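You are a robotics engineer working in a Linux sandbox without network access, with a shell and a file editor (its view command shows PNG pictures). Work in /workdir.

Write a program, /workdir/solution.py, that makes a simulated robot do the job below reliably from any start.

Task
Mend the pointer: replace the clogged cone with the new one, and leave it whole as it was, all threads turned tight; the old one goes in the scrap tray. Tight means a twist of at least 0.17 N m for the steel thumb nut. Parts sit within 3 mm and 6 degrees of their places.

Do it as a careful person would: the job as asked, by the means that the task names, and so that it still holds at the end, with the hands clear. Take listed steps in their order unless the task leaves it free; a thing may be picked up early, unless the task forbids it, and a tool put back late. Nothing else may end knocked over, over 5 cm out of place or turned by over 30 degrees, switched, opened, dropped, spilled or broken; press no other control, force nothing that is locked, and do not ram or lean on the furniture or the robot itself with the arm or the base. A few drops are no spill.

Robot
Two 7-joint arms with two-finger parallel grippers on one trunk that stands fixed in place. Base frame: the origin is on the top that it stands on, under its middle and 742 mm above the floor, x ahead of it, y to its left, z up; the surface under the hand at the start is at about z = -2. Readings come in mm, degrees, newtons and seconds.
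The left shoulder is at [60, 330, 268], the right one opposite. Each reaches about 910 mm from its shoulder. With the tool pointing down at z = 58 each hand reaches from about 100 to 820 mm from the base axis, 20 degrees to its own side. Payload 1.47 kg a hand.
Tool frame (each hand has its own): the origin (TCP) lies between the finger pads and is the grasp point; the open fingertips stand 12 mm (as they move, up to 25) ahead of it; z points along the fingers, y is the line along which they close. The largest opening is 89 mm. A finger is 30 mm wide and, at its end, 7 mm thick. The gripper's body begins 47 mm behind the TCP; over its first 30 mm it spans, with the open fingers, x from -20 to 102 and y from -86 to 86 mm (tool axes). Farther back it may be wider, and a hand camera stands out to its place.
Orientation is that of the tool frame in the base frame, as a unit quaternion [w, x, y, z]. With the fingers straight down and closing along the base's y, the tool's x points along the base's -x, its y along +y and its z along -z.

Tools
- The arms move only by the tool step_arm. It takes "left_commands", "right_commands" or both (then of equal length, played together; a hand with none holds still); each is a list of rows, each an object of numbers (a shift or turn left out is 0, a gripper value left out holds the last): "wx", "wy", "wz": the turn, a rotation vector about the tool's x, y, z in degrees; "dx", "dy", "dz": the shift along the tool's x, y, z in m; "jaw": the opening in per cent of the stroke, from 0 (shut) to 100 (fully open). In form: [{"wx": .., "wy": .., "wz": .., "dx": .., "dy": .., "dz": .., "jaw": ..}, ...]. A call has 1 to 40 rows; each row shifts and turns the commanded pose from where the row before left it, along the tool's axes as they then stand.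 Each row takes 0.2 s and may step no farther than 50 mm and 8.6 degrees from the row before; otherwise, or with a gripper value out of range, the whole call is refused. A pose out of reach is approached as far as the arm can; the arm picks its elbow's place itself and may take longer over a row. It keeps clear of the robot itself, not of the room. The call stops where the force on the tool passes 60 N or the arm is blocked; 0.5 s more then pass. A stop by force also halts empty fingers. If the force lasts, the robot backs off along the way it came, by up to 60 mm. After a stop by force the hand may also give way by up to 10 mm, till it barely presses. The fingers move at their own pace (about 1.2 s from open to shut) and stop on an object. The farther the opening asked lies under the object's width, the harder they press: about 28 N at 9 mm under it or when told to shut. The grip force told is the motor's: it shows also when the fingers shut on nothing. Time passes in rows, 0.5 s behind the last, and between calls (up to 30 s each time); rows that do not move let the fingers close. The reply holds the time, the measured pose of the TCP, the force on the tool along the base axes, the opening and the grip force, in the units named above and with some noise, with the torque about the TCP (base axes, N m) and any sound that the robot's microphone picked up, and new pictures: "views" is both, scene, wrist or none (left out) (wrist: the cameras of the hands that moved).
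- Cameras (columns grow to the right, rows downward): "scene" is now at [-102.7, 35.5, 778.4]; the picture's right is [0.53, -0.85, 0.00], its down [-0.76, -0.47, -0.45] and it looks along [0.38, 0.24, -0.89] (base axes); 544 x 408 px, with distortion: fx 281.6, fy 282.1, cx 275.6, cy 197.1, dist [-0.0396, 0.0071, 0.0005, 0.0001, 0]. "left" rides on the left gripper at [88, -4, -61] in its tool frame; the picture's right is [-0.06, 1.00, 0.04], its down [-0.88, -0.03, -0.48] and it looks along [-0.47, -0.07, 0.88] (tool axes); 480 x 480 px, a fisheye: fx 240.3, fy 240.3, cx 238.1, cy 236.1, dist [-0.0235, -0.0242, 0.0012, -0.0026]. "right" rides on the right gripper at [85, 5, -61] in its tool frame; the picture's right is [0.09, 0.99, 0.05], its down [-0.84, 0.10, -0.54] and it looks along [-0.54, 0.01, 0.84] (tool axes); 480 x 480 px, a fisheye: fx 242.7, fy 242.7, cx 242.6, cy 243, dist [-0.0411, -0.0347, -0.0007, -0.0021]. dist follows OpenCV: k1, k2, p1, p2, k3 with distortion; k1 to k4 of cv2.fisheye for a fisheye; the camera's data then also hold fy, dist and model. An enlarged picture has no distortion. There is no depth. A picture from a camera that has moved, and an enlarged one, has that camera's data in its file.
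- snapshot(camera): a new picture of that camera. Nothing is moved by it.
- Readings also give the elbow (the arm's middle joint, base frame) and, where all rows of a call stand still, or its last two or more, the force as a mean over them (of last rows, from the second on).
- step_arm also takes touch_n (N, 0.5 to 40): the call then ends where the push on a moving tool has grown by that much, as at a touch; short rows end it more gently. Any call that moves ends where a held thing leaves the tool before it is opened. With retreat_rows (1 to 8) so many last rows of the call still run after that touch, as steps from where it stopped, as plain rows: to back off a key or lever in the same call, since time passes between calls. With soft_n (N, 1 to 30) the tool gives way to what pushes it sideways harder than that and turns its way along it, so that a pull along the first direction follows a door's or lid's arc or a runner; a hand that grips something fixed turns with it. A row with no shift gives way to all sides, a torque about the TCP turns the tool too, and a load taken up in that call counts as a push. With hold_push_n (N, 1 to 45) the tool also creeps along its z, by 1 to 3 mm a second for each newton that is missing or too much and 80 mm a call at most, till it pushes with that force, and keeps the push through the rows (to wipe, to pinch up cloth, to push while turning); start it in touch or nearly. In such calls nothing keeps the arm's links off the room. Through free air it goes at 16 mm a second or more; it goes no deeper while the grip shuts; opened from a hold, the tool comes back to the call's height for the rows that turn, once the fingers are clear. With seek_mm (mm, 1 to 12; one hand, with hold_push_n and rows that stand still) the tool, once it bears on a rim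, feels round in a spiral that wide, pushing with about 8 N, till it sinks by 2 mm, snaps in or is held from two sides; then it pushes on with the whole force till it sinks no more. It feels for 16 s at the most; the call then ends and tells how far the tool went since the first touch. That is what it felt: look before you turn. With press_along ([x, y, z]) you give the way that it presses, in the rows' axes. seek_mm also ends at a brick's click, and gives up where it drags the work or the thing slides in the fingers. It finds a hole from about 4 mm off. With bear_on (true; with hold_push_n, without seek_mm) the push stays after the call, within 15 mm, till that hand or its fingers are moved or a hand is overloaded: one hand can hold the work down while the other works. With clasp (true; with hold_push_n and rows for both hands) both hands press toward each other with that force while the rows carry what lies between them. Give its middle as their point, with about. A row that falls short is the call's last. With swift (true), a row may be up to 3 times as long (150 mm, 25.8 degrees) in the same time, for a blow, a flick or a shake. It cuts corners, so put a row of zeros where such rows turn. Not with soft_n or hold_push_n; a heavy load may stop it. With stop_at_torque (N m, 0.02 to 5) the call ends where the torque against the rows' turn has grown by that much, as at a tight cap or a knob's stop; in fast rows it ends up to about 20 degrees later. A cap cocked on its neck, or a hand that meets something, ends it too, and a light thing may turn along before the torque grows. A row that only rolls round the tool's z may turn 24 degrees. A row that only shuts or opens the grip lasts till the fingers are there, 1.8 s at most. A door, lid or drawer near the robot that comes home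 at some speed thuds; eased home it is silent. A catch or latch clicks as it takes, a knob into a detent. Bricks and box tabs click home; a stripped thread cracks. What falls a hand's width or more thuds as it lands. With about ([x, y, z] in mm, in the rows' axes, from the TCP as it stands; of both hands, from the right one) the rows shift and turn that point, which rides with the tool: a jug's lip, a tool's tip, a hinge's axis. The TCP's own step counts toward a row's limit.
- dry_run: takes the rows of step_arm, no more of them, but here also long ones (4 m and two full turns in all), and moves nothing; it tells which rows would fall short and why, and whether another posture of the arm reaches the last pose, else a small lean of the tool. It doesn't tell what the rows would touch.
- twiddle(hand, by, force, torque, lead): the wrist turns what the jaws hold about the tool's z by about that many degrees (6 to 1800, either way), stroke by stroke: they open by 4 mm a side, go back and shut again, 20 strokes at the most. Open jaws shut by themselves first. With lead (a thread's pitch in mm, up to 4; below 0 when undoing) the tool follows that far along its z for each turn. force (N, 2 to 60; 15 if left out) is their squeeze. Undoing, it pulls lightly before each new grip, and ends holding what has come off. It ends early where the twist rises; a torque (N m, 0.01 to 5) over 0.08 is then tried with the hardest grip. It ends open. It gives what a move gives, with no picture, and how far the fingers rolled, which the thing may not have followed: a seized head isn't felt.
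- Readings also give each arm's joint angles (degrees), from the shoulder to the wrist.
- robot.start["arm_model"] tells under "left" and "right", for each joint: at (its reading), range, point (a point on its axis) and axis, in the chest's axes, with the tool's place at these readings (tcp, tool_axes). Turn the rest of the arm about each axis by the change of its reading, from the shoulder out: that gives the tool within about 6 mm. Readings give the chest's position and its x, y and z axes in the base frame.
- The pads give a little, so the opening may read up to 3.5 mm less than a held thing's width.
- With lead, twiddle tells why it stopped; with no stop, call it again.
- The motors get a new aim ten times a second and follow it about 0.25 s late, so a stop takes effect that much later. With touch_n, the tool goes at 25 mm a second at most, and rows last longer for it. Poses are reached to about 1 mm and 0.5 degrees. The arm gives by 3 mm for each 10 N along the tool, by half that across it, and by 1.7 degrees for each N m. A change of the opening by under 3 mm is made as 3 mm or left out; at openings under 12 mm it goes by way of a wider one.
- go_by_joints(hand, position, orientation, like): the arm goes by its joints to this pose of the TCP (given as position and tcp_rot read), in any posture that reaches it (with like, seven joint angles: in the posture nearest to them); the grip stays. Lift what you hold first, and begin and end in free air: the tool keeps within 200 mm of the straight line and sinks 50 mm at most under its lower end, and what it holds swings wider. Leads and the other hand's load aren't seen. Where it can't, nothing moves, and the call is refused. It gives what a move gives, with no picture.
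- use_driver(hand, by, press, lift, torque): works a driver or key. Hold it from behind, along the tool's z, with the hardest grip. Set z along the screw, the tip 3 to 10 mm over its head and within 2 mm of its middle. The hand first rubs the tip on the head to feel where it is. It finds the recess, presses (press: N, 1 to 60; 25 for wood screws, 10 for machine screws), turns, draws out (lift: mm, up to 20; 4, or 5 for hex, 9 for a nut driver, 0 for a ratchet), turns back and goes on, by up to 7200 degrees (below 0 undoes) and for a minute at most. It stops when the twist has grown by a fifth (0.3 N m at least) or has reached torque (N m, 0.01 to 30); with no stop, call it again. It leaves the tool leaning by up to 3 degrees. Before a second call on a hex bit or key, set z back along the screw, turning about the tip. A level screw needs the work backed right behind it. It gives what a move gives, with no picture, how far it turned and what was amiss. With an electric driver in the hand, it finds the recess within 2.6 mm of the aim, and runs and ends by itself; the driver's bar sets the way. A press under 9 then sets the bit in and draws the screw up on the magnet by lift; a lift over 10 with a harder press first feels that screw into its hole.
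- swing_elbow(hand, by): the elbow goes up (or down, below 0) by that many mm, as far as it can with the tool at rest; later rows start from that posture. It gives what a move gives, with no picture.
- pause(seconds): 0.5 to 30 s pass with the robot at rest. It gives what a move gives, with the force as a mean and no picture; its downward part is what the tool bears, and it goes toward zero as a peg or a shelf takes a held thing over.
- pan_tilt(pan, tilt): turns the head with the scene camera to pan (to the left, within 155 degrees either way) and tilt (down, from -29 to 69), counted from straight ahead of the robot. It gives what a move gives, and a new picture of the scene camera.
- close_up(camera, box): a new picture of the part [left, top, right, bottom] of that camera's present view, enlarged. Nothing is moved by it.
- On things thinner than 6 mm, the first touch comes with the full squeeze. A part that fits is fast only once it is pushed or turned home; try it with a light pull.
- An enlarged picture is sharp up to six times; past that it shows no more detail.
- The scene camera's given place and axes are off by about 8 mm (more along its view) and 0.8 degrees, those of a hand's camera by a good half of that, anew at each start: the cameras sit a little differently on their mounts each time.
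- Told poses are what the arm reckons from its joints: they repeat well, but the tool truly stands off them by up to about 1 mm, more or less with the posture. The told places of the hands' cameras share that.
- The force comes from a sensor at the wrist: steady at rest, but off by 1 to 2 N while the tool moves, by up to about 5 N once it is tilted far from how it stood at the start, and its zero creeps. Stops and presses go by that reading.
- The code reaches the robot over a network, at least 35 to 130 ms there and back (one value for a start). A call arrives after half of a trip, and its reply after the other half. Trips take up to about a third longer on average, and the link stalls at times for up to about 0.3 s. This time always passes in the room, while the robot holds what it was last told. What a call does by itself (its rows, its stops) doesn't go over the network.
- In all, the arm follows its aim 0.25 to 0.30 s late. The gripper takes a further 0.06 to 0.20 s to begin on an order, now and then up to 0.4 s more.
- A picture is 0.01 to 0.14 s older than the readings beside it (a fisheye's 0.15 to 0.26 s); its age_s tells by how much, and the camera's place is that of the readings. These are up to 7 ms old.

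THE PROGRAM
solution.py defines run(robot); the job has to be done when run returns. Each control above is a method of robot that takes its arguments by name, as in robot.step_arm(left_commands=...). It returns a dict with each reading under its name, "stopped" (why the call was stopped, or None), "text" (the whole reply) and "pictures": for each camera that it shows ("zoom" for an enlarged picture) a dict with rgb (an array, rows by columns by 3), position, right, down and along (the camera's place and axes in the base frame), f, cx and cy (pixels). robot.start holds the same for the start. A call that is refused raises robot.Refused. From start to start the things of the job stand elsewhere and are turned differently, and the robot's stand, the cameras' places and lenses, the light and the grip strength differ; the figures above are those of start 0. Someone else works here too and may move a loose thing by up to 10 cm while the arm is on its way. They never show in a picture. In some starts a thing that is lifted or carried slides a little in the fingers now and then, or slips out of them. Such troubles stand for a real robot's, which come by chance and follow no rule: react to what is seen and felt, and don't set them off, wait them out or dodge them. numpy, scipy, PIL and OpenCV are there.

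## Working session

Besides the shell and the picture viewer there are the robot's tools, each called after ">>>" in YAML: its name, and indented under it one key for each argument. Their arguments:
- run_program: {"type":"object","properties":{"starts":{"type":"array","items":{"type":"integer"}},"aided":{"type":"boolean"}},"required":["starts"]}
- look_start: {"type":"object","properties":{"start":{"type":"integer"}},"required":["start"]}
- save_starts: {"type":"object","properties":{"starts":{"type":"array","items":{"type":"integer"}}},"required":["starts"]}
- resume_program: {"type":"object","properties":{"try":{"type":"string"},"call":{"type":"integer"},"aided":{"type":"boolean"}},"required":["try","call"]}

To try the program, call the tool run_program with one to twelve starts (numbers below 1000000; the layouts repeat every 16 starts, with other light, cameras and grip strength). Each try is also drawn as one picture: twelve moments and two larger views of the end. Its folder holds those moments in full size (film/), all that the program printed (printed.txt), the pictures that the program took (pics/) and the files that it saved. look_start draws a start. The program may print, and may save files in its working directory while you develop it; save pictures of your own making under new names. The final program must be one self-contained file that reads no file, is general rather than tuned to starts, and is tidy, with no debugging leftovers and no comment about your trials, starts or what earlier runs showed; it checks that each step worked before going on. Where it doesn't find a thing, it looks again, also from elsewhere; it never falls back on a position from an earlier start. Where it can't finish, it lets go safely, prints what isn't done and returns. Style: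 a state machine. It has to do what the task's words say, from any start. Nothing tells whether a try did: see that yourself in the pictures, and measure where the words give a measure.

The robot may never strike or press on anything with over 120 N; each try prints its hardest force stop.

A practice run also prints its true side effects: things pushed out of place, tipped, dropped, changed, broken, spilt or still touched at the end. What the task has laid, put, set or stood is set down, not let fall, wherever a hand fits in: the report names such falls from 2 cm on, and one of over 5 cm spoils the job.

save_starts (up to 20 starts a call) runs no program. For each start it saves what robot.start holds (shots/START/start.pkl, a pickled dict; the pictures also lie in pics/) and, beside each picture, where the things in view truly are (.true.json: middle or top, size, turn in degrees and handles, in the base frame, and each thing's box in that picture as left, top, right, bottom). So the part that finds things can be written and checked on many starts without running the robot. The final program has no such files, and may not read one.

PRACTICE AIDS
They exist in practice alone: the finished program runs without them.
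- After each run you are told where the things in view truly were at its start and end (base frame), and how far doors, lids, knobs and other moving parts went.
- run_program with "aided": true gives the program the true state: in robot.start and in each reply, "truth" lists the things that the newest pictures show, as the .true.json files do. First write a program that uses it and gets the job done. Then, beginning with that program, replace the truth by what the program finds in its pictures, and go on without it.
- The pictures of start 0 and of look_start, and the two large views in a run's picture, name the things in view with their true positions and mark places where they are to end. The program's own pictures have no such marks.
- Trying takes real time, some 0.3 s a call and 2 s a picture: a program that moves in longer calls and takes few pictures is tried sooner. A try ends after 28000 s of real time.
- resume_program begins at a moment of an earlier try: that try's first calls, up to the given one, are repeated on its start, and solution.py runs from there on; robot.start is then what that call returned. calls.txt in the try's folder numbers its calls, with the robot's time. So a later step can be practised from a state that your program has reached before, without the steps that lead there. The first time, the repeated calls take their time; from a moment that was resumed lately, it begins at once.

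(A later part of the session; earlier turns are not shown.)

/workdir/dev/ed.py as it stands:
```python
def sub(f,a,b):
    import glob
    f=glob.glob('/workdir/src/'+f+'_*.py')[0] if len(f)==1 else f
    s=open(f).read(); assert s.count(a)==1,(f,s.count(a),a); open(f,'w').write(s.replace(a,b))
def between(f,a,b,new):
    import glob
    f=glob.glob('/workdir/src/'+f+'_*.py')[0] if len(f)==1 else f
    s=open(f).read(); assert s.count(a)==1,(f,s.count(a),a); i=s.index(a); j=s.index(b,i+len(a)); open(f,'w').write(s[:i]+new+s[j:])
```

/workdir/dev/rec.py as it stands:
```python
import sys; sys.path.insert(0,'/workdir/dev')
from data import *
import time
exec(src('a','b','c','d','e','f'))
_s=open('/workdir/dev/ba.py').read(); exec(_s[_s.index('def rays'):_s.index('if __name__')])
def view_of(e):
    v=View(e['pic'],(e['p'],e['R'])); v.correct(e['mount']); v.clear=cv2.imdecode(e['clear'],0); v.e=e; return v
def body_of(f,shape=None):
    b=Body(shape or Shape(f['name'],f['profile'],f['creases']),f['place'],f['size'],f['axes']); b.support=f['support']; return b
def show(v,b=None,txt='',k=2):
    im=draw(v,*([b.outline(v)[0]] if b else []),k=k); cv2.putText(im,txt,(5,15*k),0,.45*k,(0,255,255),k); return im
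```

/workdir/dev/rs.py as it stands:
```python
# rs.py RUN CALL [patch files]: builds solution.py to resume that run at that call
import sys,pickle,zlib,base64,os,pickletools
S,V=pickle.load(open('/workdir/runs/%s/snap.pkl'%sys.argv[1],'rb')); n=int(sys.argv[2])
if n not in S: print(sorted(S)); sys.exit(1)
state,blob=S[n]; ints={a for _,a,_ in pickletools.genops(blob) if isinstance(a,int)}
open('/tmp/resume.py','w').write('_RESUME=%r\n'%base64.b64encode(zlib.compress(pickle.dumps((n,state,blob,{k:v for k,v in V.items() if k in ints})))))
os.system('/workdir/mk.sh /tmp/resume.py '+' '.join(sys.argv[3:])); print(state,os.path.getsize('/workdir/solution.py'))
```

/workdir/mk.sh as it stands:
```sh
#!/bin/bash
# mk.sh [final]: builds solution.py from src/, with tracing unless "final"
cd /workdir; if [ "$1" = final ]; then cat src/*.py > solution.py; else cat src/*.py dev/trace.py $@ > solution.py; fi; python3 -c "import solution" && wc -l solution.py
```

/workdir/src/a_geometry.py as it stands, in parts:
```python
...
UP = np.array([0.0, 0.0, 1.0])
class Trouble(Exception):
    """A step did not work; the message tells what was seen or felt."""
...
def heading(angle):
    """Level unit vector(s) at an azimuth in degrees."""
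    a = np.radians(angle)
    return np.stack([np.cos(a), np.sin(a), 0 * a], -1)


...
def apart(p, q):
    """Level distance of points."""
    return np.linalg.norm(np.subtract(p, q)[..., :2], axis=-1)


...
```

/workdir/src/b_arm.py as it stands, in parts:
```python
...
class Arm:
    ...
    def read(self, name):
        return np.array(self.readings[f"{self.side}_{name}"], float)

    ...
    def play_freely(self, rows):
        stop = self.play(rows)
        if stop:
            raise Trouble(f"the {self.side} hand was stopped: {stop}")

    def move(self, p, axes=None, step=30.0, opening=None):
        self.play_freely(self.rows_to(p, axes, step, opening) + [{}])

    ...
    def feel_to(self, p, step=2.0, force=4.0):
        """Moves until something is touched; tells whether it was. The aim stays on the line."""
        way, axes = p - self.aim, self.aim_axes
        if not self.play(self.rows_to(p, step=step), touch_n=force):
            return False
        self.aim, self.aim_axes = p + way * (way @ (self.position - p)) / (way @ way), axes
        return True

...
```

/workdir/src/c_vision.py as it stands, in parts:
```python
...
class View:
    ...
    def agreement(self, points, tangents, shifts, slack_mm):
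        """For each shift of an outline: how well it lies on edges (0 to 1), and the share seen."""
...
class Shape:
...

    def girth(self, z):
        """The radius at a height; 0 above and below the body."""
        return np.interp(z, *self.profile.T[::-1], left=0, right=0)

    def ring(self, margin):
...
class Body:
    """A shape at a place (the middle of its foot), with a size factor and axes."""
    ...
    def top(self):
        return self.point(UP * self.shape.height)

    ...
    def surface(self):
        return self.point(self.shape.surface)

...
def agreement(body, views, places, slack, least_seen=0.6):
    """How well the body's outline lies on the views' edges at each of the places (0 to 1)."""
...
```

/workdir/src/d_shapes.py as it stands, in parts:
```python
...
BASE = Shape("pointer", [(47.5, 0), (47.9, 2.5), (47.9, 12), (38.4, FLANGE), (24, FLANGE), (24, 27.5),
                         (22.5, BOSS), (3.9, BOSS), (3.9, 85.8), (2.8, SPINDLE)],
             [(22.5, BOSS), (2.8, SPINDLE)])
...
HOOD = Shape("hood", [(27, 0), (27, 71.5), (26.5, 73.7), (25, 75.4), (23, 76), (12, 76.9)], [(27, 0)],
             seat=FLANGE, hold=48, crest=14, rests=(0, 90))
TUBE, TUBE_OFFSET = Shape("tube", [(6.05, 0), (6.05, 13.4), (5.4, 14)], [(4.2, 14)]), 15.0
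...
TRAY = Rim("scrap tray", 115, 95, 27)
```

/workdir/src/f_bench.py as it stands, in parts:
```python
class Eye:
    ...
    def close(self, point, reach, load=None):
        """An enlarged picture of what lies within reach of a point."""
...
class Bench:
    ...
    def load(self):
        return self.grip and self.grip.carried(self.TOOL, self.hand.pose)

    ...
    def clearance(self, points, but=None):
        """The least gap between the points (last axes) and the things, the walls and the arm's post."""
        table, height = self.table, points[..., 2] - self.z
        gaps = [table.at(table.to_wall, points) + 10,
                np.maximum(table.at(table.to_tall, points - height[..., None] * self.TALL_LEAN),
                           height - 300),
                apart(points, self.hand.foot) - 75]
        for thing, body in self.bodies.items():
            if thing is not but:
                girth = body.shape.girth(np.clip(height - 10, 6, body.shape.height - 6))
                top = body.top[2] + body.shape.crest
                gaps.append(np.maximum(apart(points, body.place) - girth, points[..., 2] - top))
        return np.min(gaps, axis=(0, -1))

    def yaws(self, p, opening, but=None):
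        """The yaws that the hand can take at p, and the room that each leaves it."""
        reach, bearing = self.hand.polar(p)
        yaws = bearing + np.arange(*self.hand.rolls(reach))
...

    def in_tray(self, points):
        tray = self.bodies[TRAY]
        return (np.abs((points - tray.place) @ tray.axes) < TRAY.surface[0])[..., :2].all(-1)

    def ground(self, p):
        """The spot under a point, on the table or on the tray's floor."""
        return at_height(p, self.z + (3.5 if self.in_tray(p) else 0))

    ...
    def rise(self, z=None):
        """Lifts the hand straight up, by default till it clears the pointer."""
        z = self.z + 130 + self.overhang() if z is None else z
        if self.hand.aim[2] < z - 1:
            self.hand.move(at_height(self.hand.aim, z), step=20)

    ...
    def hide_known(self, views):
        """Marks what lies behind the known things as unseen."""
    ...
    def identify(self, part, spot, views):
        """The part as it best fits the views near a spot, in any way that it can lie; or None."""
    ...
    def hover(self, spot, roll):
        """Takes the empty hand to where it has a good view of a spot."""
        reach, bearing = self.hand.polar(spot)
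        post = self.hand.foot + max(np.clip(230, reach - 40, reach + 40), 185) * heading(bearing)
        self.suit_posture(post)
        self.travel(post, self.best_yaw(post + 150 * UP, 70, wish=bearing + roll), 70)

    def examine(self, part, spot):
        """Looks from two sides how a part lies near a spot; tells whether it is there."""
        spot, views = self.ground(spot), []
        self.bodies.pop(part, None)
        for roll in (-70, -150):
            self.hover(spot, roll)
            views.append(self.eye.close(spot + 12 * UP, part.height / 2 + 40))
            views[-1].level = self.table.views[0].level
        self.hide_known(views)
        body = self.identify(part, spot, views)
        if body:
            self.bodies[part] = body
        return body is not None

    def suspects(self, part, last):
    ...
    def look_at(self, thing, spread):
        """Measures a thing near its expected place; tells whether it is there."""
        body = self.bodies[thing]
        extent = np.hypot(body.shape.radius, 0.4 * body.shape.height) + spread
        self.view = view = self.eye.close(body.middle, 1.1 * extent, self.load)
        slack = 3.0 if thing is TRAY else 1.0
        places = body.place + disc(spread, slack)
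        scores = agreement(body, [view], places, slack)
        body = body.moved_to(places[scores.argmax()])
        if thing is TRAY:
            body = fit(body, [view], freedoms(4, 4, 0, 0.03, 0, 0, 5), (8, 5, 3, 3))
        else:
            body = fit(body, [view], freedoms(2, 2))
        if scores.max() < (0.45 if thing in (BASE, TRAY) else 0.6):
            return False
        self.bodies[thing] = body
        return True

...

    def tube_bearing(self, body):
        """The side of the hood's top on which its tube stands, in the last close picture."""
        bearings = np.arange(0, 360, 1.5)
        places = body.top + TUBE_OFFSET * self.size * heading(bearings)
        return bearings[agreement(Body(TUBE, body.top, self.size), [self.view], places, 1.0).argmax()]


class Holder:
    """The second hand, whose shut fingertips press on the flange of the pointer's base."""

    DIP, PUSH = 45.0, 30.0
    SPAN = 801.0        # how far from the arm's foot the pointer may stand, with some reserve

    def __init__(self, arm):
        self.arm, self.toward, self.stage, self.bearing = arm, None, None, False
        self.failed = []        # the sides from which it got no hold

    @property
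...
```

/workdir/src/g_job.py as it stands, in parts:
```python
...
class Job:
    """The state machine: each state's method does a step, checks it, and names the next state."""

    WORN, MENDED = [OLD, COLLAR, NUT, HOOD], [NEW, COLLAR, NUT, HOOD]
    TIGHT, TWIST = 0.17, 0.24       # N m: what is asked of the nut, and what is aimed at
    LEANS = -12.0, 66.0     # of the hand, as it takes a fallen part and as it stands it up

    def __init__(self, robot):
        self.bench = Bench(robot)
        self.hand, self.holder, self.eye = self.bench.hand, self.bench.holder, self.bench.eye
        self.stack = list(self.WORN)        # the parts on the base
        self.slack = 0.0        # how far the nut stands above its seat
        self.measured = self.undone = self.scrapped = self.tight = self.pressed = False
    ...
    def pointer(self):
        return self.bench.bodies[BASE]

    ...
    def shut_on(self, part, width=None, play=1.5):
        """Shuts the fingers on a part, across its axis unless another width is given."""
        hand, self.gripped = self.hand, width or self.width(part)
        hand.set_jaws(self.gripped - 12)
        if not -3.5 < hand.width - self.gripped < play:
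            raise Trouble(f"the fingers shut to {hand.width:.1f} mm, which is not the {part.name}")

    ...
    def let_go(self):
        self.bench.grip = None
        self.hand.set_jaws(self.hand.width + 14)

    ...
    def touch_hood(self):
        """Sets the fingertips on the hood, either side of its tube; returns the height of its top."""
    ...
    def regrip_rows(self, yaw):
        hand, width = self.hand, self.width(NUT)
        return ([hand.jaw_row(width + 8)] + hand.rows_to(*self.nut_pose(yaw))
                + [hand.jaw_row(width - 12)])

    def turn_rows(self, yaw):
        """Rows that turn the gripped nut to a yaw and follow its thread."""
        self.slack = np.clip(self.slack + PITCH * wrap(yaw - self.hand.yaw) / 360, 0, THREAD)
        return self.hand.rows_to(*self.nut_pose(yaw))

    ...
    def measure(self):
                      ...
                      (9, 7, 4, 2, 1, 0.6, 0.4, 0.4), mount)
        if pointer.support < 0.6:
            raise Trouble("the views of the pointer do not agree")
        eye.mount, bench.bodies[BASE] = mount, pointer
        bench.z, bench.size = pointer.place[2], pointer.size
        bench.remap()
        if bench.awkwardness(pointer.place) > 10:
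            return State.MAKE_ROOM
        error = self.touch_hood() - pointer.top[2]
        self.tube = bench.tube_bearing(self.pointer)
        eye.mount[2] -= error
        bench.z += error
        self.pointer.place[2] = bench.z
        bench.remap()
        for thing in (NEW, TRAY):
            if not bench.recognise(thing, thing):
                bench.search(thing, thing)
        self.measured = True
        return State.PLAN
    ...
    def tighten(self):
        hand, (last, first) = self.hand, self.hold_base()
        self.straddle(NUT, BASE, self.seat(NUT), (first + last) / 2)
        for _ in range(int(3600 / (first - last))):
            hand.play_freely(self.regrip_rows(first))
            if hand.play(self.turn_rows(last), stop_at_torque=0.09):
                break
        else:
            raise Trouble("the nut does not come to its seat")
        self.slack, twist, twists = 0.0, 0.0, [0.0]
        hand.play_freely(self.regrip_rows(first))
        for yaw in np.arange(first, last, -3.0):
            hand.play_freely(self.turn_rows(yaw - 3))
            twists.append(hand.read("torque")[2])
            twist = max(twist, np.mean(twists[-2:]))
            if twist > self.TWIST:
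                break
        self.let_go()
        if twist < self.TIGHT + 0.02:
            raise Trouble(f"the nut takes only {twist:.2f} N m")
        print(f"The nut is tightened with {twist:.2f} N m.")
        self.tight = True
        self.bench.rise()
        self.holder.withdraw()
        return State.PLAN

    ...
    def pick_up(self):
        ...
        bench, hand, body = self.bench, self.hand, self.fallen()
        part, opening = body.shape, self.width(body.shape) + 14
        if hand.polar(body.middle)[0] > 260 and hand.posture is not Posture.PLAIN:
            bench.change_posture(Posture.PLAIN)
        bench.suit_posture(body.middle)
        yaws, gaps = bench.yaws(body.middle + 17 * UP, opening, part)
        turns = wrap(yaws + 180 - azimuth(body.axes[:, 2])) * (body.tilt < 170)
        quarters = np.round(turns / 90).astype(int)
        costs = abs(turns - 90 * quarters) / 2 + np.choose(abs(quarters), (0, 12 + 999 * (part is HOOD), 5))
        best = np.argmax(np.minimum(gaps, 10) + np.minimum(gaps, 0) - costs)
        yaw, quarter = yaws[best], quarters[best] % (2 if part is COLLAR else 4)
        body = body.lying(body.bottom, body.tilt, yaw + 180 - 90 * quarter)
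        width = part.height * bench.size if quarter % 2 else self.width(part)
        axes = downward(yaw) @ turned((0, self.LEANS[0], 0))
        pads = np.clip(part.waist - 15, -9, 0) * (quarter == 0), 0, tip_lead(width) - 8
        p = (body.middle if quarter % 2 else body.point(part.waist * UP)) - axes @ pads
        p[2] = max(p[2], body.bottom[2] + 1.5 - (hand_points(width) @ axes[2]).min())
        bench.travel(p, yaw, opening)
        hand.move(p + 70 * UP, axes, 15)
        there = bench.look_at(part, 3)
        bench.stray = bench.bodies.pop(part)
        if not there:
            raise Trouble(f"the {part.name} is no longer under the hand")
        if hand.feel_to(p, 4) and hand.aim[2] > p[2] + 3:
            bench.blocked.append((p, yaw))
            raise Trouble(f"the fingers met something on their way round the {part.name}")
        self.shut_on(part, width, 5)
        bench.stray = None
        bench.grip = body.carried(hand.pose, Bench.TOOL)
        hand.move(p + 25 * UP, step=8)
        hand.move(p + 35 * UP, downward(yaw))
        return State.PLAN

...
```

View /tmp/a.png

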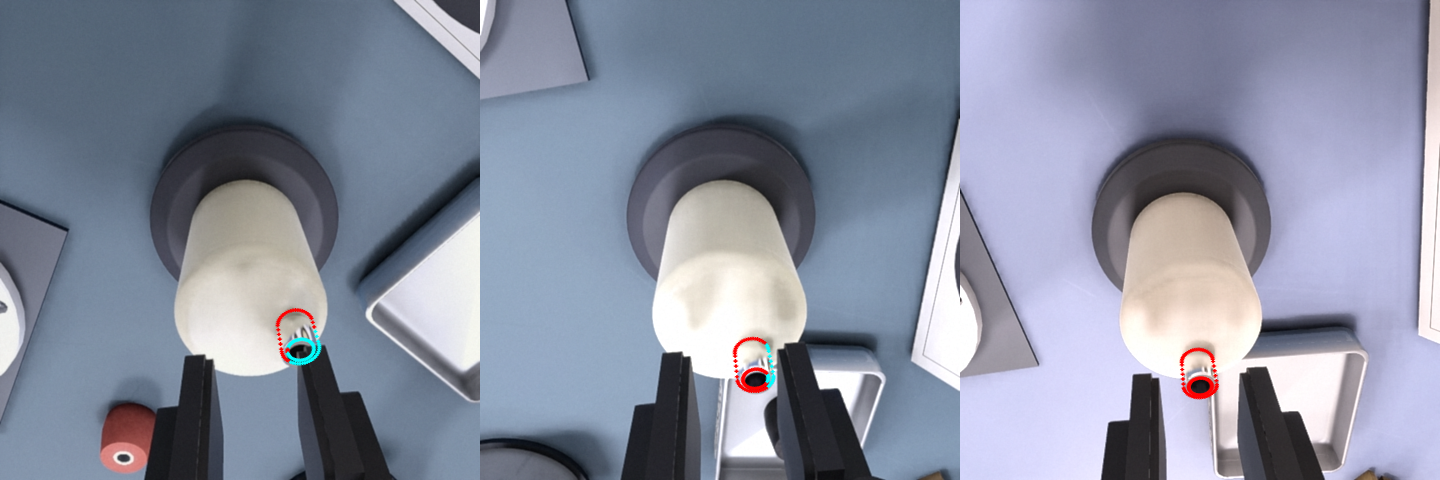

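```bash
cd /workdir && python3 - <<'E'
exec(open('dev/ed.py').read())
between('f','''    def tube_bearing(self, body):''','''

class Holder''','''    def tube_bearing(self, body, views=None):
        """The side of the hood's top on which its tube stands, by default in the last close picture."""
        bearings = np.arange(0, 360, 0.5)
        places = body.top + TUBE_OFFSET * self.size * heading(bearings)
        scores = agreement(Body(TUBE, body.top, self.size), views or [self.view], places, 1.0)
        return bearings[ndimage.gaussian_filter1d(scores, 3, mode="wrap").argmax()]
''')
sub('g','''        error = self.touch_hood() - pointer.top[2]
        self.tube = bench.tube_bearing(self.pointer)
''','''        self.tube = bench.tube_bearing(pointer, views)
        error = self.touch_hood() - pointer.top[2]
''')
between('g','''        self.slack, twist, twists''','''        print(f"The nut''','''        self.slack, twists = 0.0, []
        hand.play_freely(self.regrip_rows(first))
        for yaw in np.arange(first, last, -3.0):
            hand.play_freely(self.turn_rows(yaw - 3))
            twists.append(hand.read("torque")[2])
            if len(twists) > 4 and min(twists[-3:]) > self.TWIST:
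                break
        self.let_go()
        twist = np.convolve(twists, np.ones(4) / 4).max()       # single readings scatter widely
        if twist < self.TIGHT + 0.02:
            raise Trouble(f"the nut takes only {twist:.2f} N m")
''')
sub('g','0.17, 0.24 ','0.17, 0.22 ')
E
cat > /tmp/t.py <<'E'
exec(open('/workdir/dev/rec.py').read())
ims=[]
D=load('runs/046_start32')
for e in D:
    if e['n'] in (212,214,217,228):
        v=view_of(e); ims.append(show(v,body_of(e['fits'][-1]) if e['n']>215 else None,str(e['n']),k=1))
cv2.imwrite('/tmp/a.png',np.hstack(ims))
E
python3 /tmp/t.py
```

```text
(no output)
```

View /tmp/a.png

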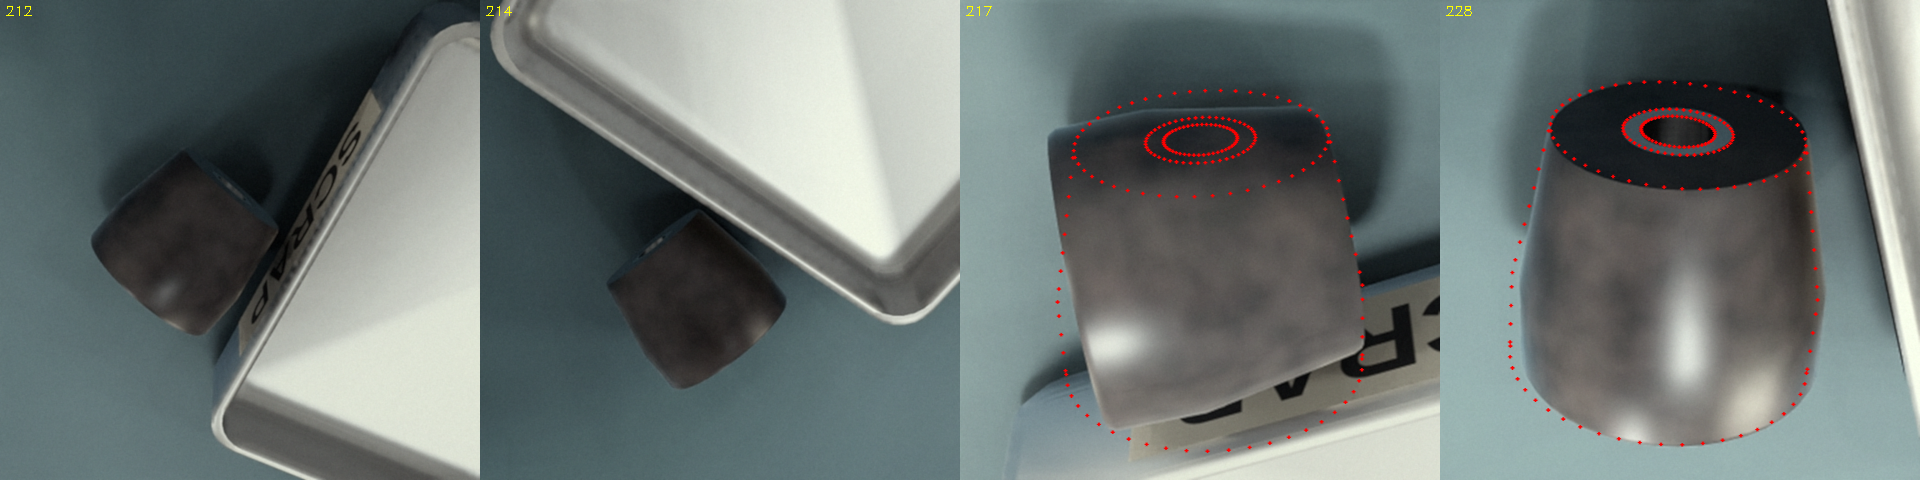

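```bash
cd /workdir && dev/l 046_start32 "== plan 245" 200 150 | grep -E "examine|fit look|pick_up/move" | head -12; python3 - <<'E'
exec(open('dev/ed.py').read())
between('f','''    def examine(self, part, spot):''','''        if body:
            self.bodies[part] = body''','''    def examine(self, part, spot):
        """Looks how a part lies near a spot, from more sides if it fell; tells whether it is there."""
        spot, views = self.ground(spot), []
        self.bodies.pop(part, None)
        for rolls in ((-70, -150), (-110, -30)):
            for roll in rolls:
                self.hover(spot, roll)
                views.append(self.eye.close(spot + 12 * UP, part.height / 2 + 40))
                views[-1].level = self.table.views[0].level
            self.hide_known(views)
            body = self.identify(part, spot, views)
            if not body or body.tilt < 20:
                break
''')
sub('f','''(0.45 if thing in (BASE, TRAY) else 0.6)''','''(0.3 if body.tilt > 20 else 0.45 if thing in (BASE, TRAY) else 0.6)''')
sub('g','''        if hand.feel_to(p, 4) and hand.aim[2] > p[2] + 3:
            bench.blocked.append((p, yaw))
''','''        for p in p + np.outer((0, -8, 8), heading(yaw)):
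            hand.move(p + 60 * UP)
            if not hand.feel_to(p, 4) or hand.aim[2] < p[2] + 3:
                break
            bench.rise(p[2] + 60)
        else:
            bench.blocked.append((p, yaw))
''')
E
cat > dev/hard.py <<'E'
Job.TWIST=5.0
E
python3 dev/rs.py 046_start32 197 dev/hard.py
```

```text
 examine clogged cone [192.6 149.22 -1.58] [191.36 150.75 15.46] toward 105 score 1.00 sup 0.52 pres 1.00 red 0 tilt 101 alt 0.94/101
251 t490 l pick_up/move [200.6 141.5 103.3] y-224.0 F [-0.4 -0.1 0. ] T-0.01 w50.4 
 252 fit look_at clogged cone [196.31 134.78 18.33] d [0.14 0.31 0. ] size 0.997 tilt 101.0 sup 0.40 agree 0.17
 examine clogged cone [191.36 150.75 -1.58] [194.02 149. 15.46] toward 16 score 1.05 sup 0.55 pres 1.00 red 0 tilt 101 alt 0.97/101
262 t507 l pick_up/move [196.5 146.5 101.7] y-224.5 F [-0.3 -0.2 0. ] T-0.01 w50.4 
 263 fit look_at clogged cone [179.41 142.92 18.33] d [-0.42 1.04 0. ] size 0.997 tilt 101.0 sup 0.50 agree 0.45
 examine clogged cone [194.02 149. -1.58] [191.31 150.9 15.46] toward 105 score 0.98 sup 0.52 pres 1.00 red 0 tilt 101 alt 0.96/101
273 t524 l pick_up/move [200.5 141.5 102.8] y-223.8 F [ 0. -0.6 -0.1] T0.00 w50.4 
 274 fit look_at clogged cone [193.83 138.83 18.33] d [-0.32 0.2 0. ] size 0.997 tilt 101.0 sup 0.30 agree 0.16
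 examine clogged cone [191.31 150.9 -1.58] [194.18 148.76 15.46] toward 17 score 1.04 sup 0.53 pres 1.00 red 0 tilt 101 alt 0.98/101
284 t540 l pick_up/move [196.2 146.5 101.7] y-224.7 F [ 0. -0.1 -0.2] T0.02 w50.4 
 285 fit look_at clogged cone [179.68 142.85 18.33] d [-0.37 0.41 0. ] size 0.997 tilt 101.0 sup 0.48 agree 0.48
1903 solution.py
plan 2181678
```

>>> resume_program:
  try: "046_start32"
  call: 197
  aided: true

```text
start 32: the program ran to its end; ended at 686 s after 157 calls; force stops 0; side effects: none; picture: runs/053_start32/film.png
truly, at the start (base frame, mm): new cone middle [395.0, 313.0, 13.0], turned -89.0 degrees; pointer hood middle [286.0, 278.0, 64.0], turned -79.0 degrees; scrap tray top [244.0, 101.0, 2.0], turned -144.0 degrees; tone block middle [346.0, -69.0, 8.0], turned -69.0 degrees; tone block middle [387.0, -159.0, 8.0], turned 0.0 degrees; leaflet middle [533.0, 368.0, 122.0], turned -96.0 degrees; scrap tray middle [244.0, 101.0, 11.0], turned -144.0 degrees; tone block middle [368.0, -241.0, 8.0], turned 175.0 degrees; tone block middle [202.0, -23.0, 8.0], turned -79.0 degrees; pointer base middle [286.0, 278.0, 41.0], turned -79.0 degrees
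truly, at the end (base frame, mm): new cone middle [395.0, 313.0, 13.0], turned -89.0 degrees; clamp collar middle [425.0, 105.0, 5.0], turned 35.0 degrees; steel thumb nut middle [340.0, 138.0, 6.0], turned 61.0 degrees; pointer hood middle [290.0, 404.0, 43.0], turned -78.0 degrees; clogged cone middle [191.0, 161.0, 15.0], turned -37.0 degrees; scrap tray top [245.0, 103.0, 2.0], turned -143.0 degrees; scrap tray middle [245.0, 103.0, 11.0], turned -143.0 degrees; pointer base middle [286.0, 279.0, 41.0], turned -79.0 degrees; tone block middle [202.0, -23.0, 8.0], turned -79.0 degrees; tone block middle [346.0, -69.0, 8.0], turned -69.0 degrees; tone block middle [368.0, -241.0, 8.0], turned 175.0 degrees; tone block middle [387.0, -159.0, 8.0], turned 0.0 degrees; tone block middle [304.0, -341.0, 8.0], turned -57.0 degrees; tone scale frame middle [218.0, -230.0, 5.0], turned -96.0 degrees; tone block middle [240.0, -431.0, 8.0], turned -154.0 degrees; leaflet middle [533.0, 368.0, 122.0], turned -96.0 degrees
PICK_UP: the fingers met something on their way round the clogged cone
PICK_UP: the fingers shut to 42.4 mm, which is not the clogged cone
PICK_UP: the fingers shut to 42.4 mm, which is not the clogged cone
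PICK_UP: the fingers shut to 42.4 mm, which is not the clogged cone
PICK_UP: the fingers shut to 41.6 mm, which is not the clogged cone
PICK_UP: the fingers shut to 41.2 mm, which is not the clogged cone
PICK_UP: the fingers shut to 40.9 mm, which is not the clogged cone
Not done: the clogged cone into the scrap tray; the new cone on; the collar on; the nut on; the hood on; the nut tight; the hood pressed home; the last look.
```

```bash
cd /workdir && dev/l 053_start32 "== find" 200 150 | grep -E "examine|fit look|feel_to|shut_on|TRUE (clog|scrap)" | head -32; cat > /tmp/t.py <<'E'
exec(open('/workdir/dev/rec.py').read())
D=load('runs/053_start32')
ex=[e for e in D if 'examine' in e['tag']][2:6]
pu=[e for e in D if 'pick_up' in e['tag']][:4]
ims=[show(view_of(e),None,str(e['n']),k=1) for e in ex]+[show(view_of(e),body_of(e['fits'][-1]),str(e['n']),k=1) for e in pu]
im=np.vstack([np.hstack(ims[:4]),np.hstack(ims[4:])]); cv2.imwrite('/tmp/a.png',np.uint8(255*(im/255)**0.7))
E
python3 /tmp/t.py
```

```text
 TRUE scrap tray [244.0, 100.0, 11.0] -144.0 0 [-2.0, 25.0]
 TRUE clogged cone [193.0, 149.0, 15.0] -61.0 100 [-13.0, 43.0]
 examine clogged cone [267.55 221.13 79.42] NO score 0.17 sup 0.10 pres 0.00 red 0 tilt 101 alt 0.15/101
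 examine clogged cone [195. 150. -1.58] [192.51 148.85 15.46] toward 19 score 0.98 sup 0.47 pres 1.00 red 0 tilt 101 alt 0.78/101
 221 fit look_at clogged cone [179.19 145.24 18.33] d [-0.32 0.15 0. ] size 0.997 tilt 101.0 sup 0.75 agree 0.81
223 t444 l pick_up/feel_to [194.9 149.5 48.3] y-160.9 F [-0.2 -0.3 0. ] T-0.01 w50.4 TOUCH
 TRUE scrap tray [244.0, 102.0, 11.0] -144.0 0 [-2.0, 25.0]
226 t450 l pick_up/feel_to [201.6 152.1 45.3] y-160.9 F [-0.2 -0.2 0. ] T-0.01 w50.4 TOUCH
 TRUE scrap tray [243.0, 102.0, 11.0] -144.0 0 [-2.0, 25.0]
229 t455 l pick_up/feel_to [186.5 146.3 48.1] y-160.9 F [-0.1 -0.1 -0.1] T-0.01 w50.4 TOUCH
 TRUE scrap tray [243.0, 105.0, 11.0] -144.0 0 [-2.0, 25.0]
 examine clogged cone [193.19 150. -1.58] [192.55 148.8 15.46] toward 18 score 0.95 sup 0.48 pres 1.00 red 0 tilt 101 alt 0.78/101
 245 fit look_at clogged cone [178.41 145.19 18.33] d [ 0.92 -1.07 0. ] size 0.997 tilt 101.0 sup 0.53 agree 0.39
247 t487 l pick_up/feel_to [193.9 146.2 32.3] y-223.1 F [-0.1 -0.3 -0.2] T-0.01 w50.4 
 TRUE scrap tray [245.0, 103.0, 11.0] -143.0 0 [-2.0, 25.0]
248 t488 l shut_on/set_jaws [193.8 146.2 32.4] y-223.1 F [-0.2 -0.4 0.3] T-0.02 w42.4 
 TRUE clogged cone [192.0, 149.0, 15.0] -61.0 99 [-13.0, 43.0]
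 TRUE clogged cone [191.0, 152.0, 15.0] -59.0 100 [-13.0, 43.0]
 examine clogged cone [192.47 149.72 -1.58] [191.21 151.76 15.46] toward 19 score 1.31 sup 0.68 pres 1.00 red 0 tilt 101 alt 0.75/101
 263 fit look_at clogged cone [177.41 146.53 18.33] d [ 1.21 -0.49 0. ] size 0.997 tilt 101.0 sup 0.79 agree 0.47
265 t521 l pick_up/feel_to [193.4 149. 32.2] y-223.7 F [ 0. -0.3 -0.2] T0.01 w50.0 
266 t522 l shut_on/set_jaws [193.4 149.1 32.1] y-223.7 F [ 0.1 -0.3 0.3] T0.01 w42.4 
 TRUE clogged cone [190.0, 157.0, 15.0] -50.0 100 [-11.0, 41.0]
 TRUE clogged cone [190.0, 158.0, 15.0] -46.0 100 [-10.0, 40.0]
 examine clogged cone [191.41 151.27 -1.58] [190.26 157.83 15.46] toward 16 score 1.22 sup 0.66 pres 1.00 red 0 tilt 101 alt 0.70/101
 281 fit look_at clogged cone [176.21 153.38 18.33] d [ 1.14 -0.31 0. ] size 0.997 tilt 101.0 sup 0.86 agree 0.52
283 t555 l pick_up/feel_to [192.4 155.2 31.5] y-226.9 F [-0.4 -0.2 -0.2] T0.00 w50.0 
284 t556 l shut_on/set_jaws [192.4 155.2 31.7] y-226.9 F [-0.3 -0.1 0.1] T0.00 w42.4 
 TRUE clogged cone [189.0, 159.0, 15.0] -40.0 100 [-10.0, 39.0]
 TRUE clogged cone [190.0, 159.0, 15.0] -41.0 100 [-10.0, 39.0]
 examine clogged cone [190.4 157.52 -1.58] [190.01 159.29 15.46] toward 17 score 1.14 sup 0.57 pres 1.00 red 0 tilt 101 alt 0.71/101
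 299 fit look_at clogged cone [176.37 154.02 18.33] d [0.48 1.08 0. ] size 0.997 tilt 101.0 sup 0.80 agree 0.56
```

View /tmp/a.png

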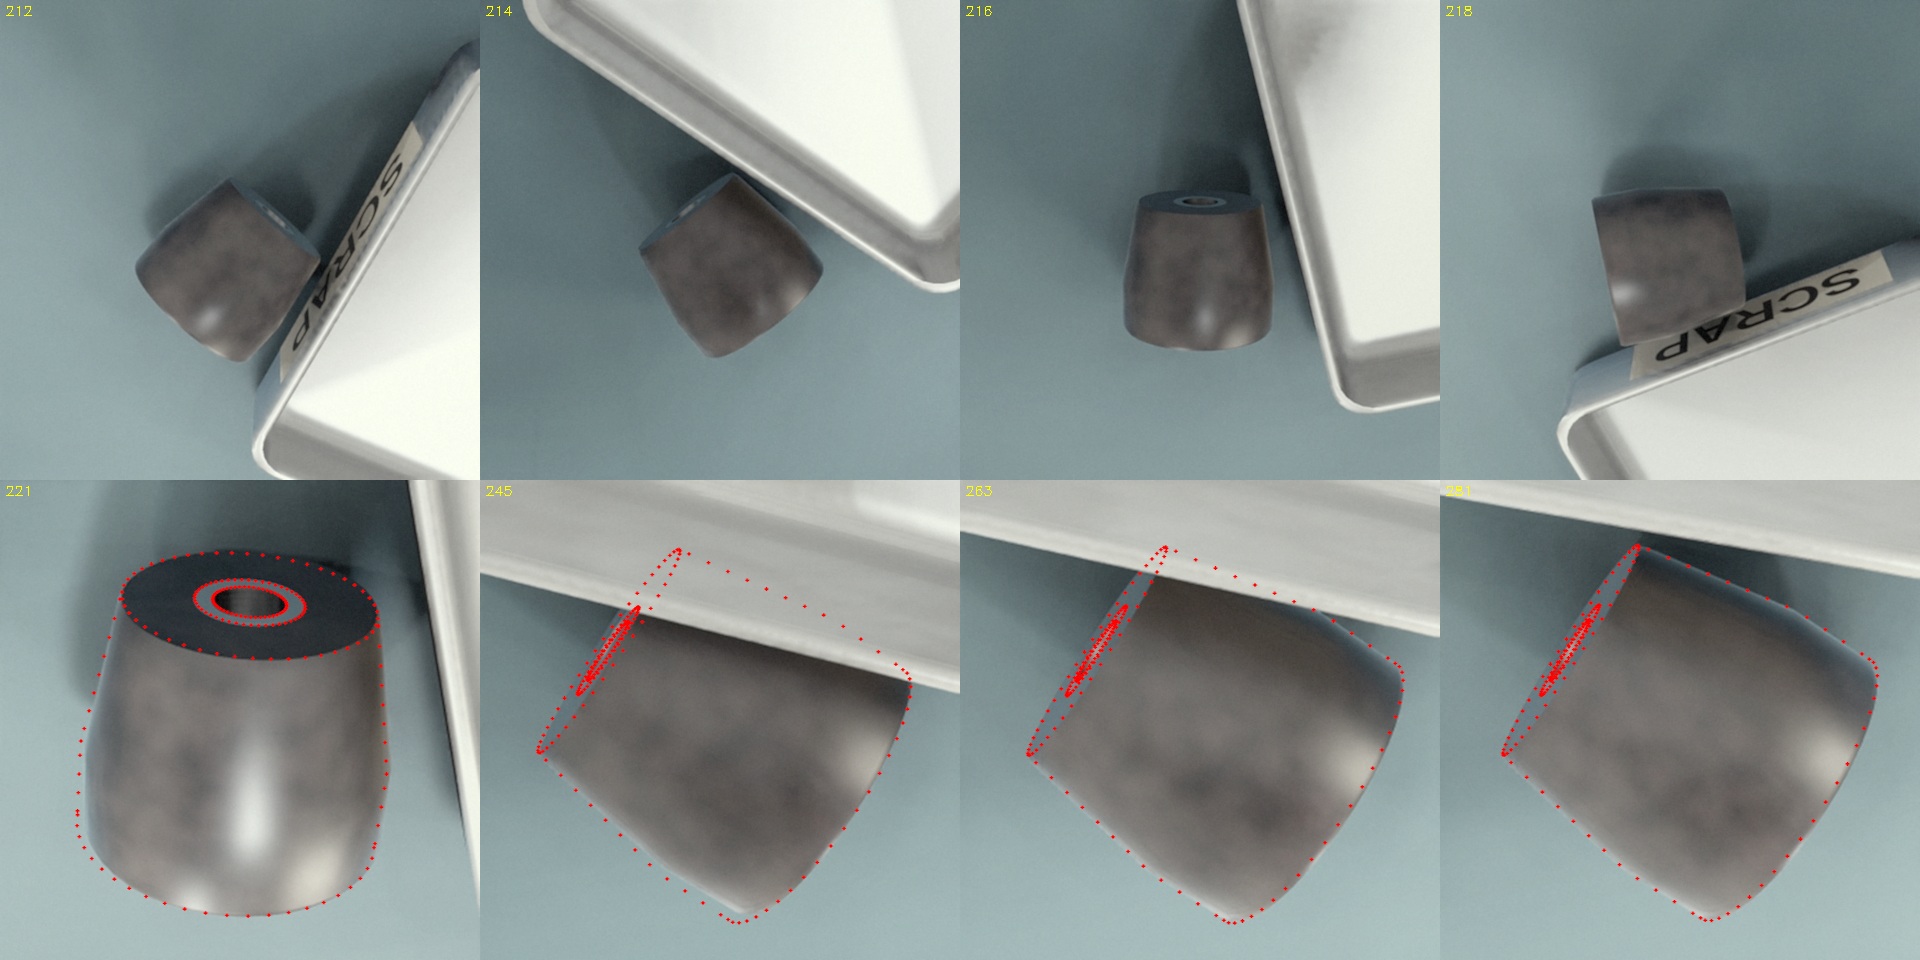

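```bash
cd /workdir && python3 - <<'E'
exec(open('dev/ed.py').read())
between('f','''        for thing, body in self.bodies.items():
            if thing is not but:''','''        return np.min(gaps, axis''','''        for thing, body in self.bodies.items():
            if thing is TRAY:
                beside = self.past_tray(points)
                beside = np.maximum(beside, np.minimum(-beside - 6, 6))
            else:
                girth = body.shape.girth(np.clip(height - 10, 6, body.shape.height - 6))
                beside = apart(points, body.place) - girth
            if thing is not but:
                gaps.append(np.maximum(beside, points[..., 2] - body.top[2] - body.shape.crest))
''')
between('f','''    def in_tray(self, points):''','''    def ground''','''    def past_tray(self, points):
        """How far points lie outside the tray's rim."""
        tray = self.bodies[TRAY]
        return (np.abs((points - tray.place) @ tray.axes) - TRAY.surface[0])[..., :2].max(-1)

    def in_tray(self, points):
        return self.past_tray(points) < 0

''')
sub('c','''    def girth(self, z):
        return self.radius

''','')
sub('g','''        costs = abs(turns - 90 * quarters) / 2 + np.choose(abs(quarters), (0, 12 + 999 * (part is HOOD), 5))
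''','''        costs = (((turns - 90 * quarters) / 4) ** 2
                 + np.choose(abs(quarters), (0, np.inf if part is HOOD else 12, 5)))
''')
sub('g','self.shut_on(part, width, 5)','self.shut_on(part, width, 0.4 * width)')
E
python3 dev/rs.py 046_start32 197 dev/hard.py
```

```text
1909 solution.py
plan 2181971
```

>>> resume_program:
  try: "046_start32"
  call: 197
  aided: true

```text
start 32: the program ran to its end; ended at 855 s after 286 calls; force stops 0; side effects: none; picture: runs/054_start32/film.png
truly, at the start (base frame, mm): new cone middle [395.0, 313.0, 13.0], turned -89.0 degrees; pointer hood middle [286.0, 278.0, 64.0], turned -79.0 degrees; scrap tray top [244.0, 101.0, 2.0], turned -144.0 degrees; tone block middle [346.0, -69.0, 8.0], turned -69.0 degrees; tone block middle [387.0, -159.0, 8.0], turned 0.0 degrees; leaflet middle [533.0, 368.0, 122.0], turned -96.0 degrees; scrap tray middle [244.0, 101.0, 11.0], turned -144.0 degrees; tone block middle [368.0, -241.0, 8.0], turned 175.0 degrees; tone block middle [202.0, -23.0, 8.0], turned -79.0 degrees; pointer base middle [286.0, 278.0, 41.0], turned -79.0 degrees
truly, at the end (base frame, mm): new cone middle [286.0, 280.0, 42.0], turned 172.0 degrees; clamp collar middle [286.0, 280.0, 64.0], turned 153.0 degrees; steel thumb nut middle [286.0, 280.0, 79.0], turned 30.0 degrees; pointer hood middle [286.0, 280.0, 64.0], turned -79.0 degrees; clogged cone middle [243.0, 110.0, 19.0], turned 42.0 degrees; scrap tray top [243.0, 106.0, 2.0], turned -144.0 degrees; scrap tray middle [243.0, 106.0, 11.0], turned -144.0 degrees; pointer base middle [286.0, 280.0, 41.0], turned -79.0 degrees; tone block middle [202.0, -23.0, 8.0], turned -79.0 degrees; tone block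 middle [346.0, -69.0, 8.0], turned -69.0 degrees; tone block middle [368.0, -241.0, 8.0], turned 175.0 degrees; tone block middle [387.0, -159.0, 8.0], turned 0.0 degrees; tone block middle [304.0, -341.0, 8.0], turned -57.0 degrees; tone scale frame middle [218.0, -230.0, 5.0], turned -96.0 degrees; leaflet middle [533.0, 368.0, 122.0], turned -96.0 degrees; tone block middle [240.0, -431.0, 8.0], turned -154.0 degrees
PICK_UP: the fingers met something on their way round the clogged cone
The nut is tightened with 0.35 N m.
The pointer is mended, and the clogged cone is in the scrap tray.
```

```bash
cd /workdir && ./mk.sh dev/hard.py
```

```text
1908 solution.py
```

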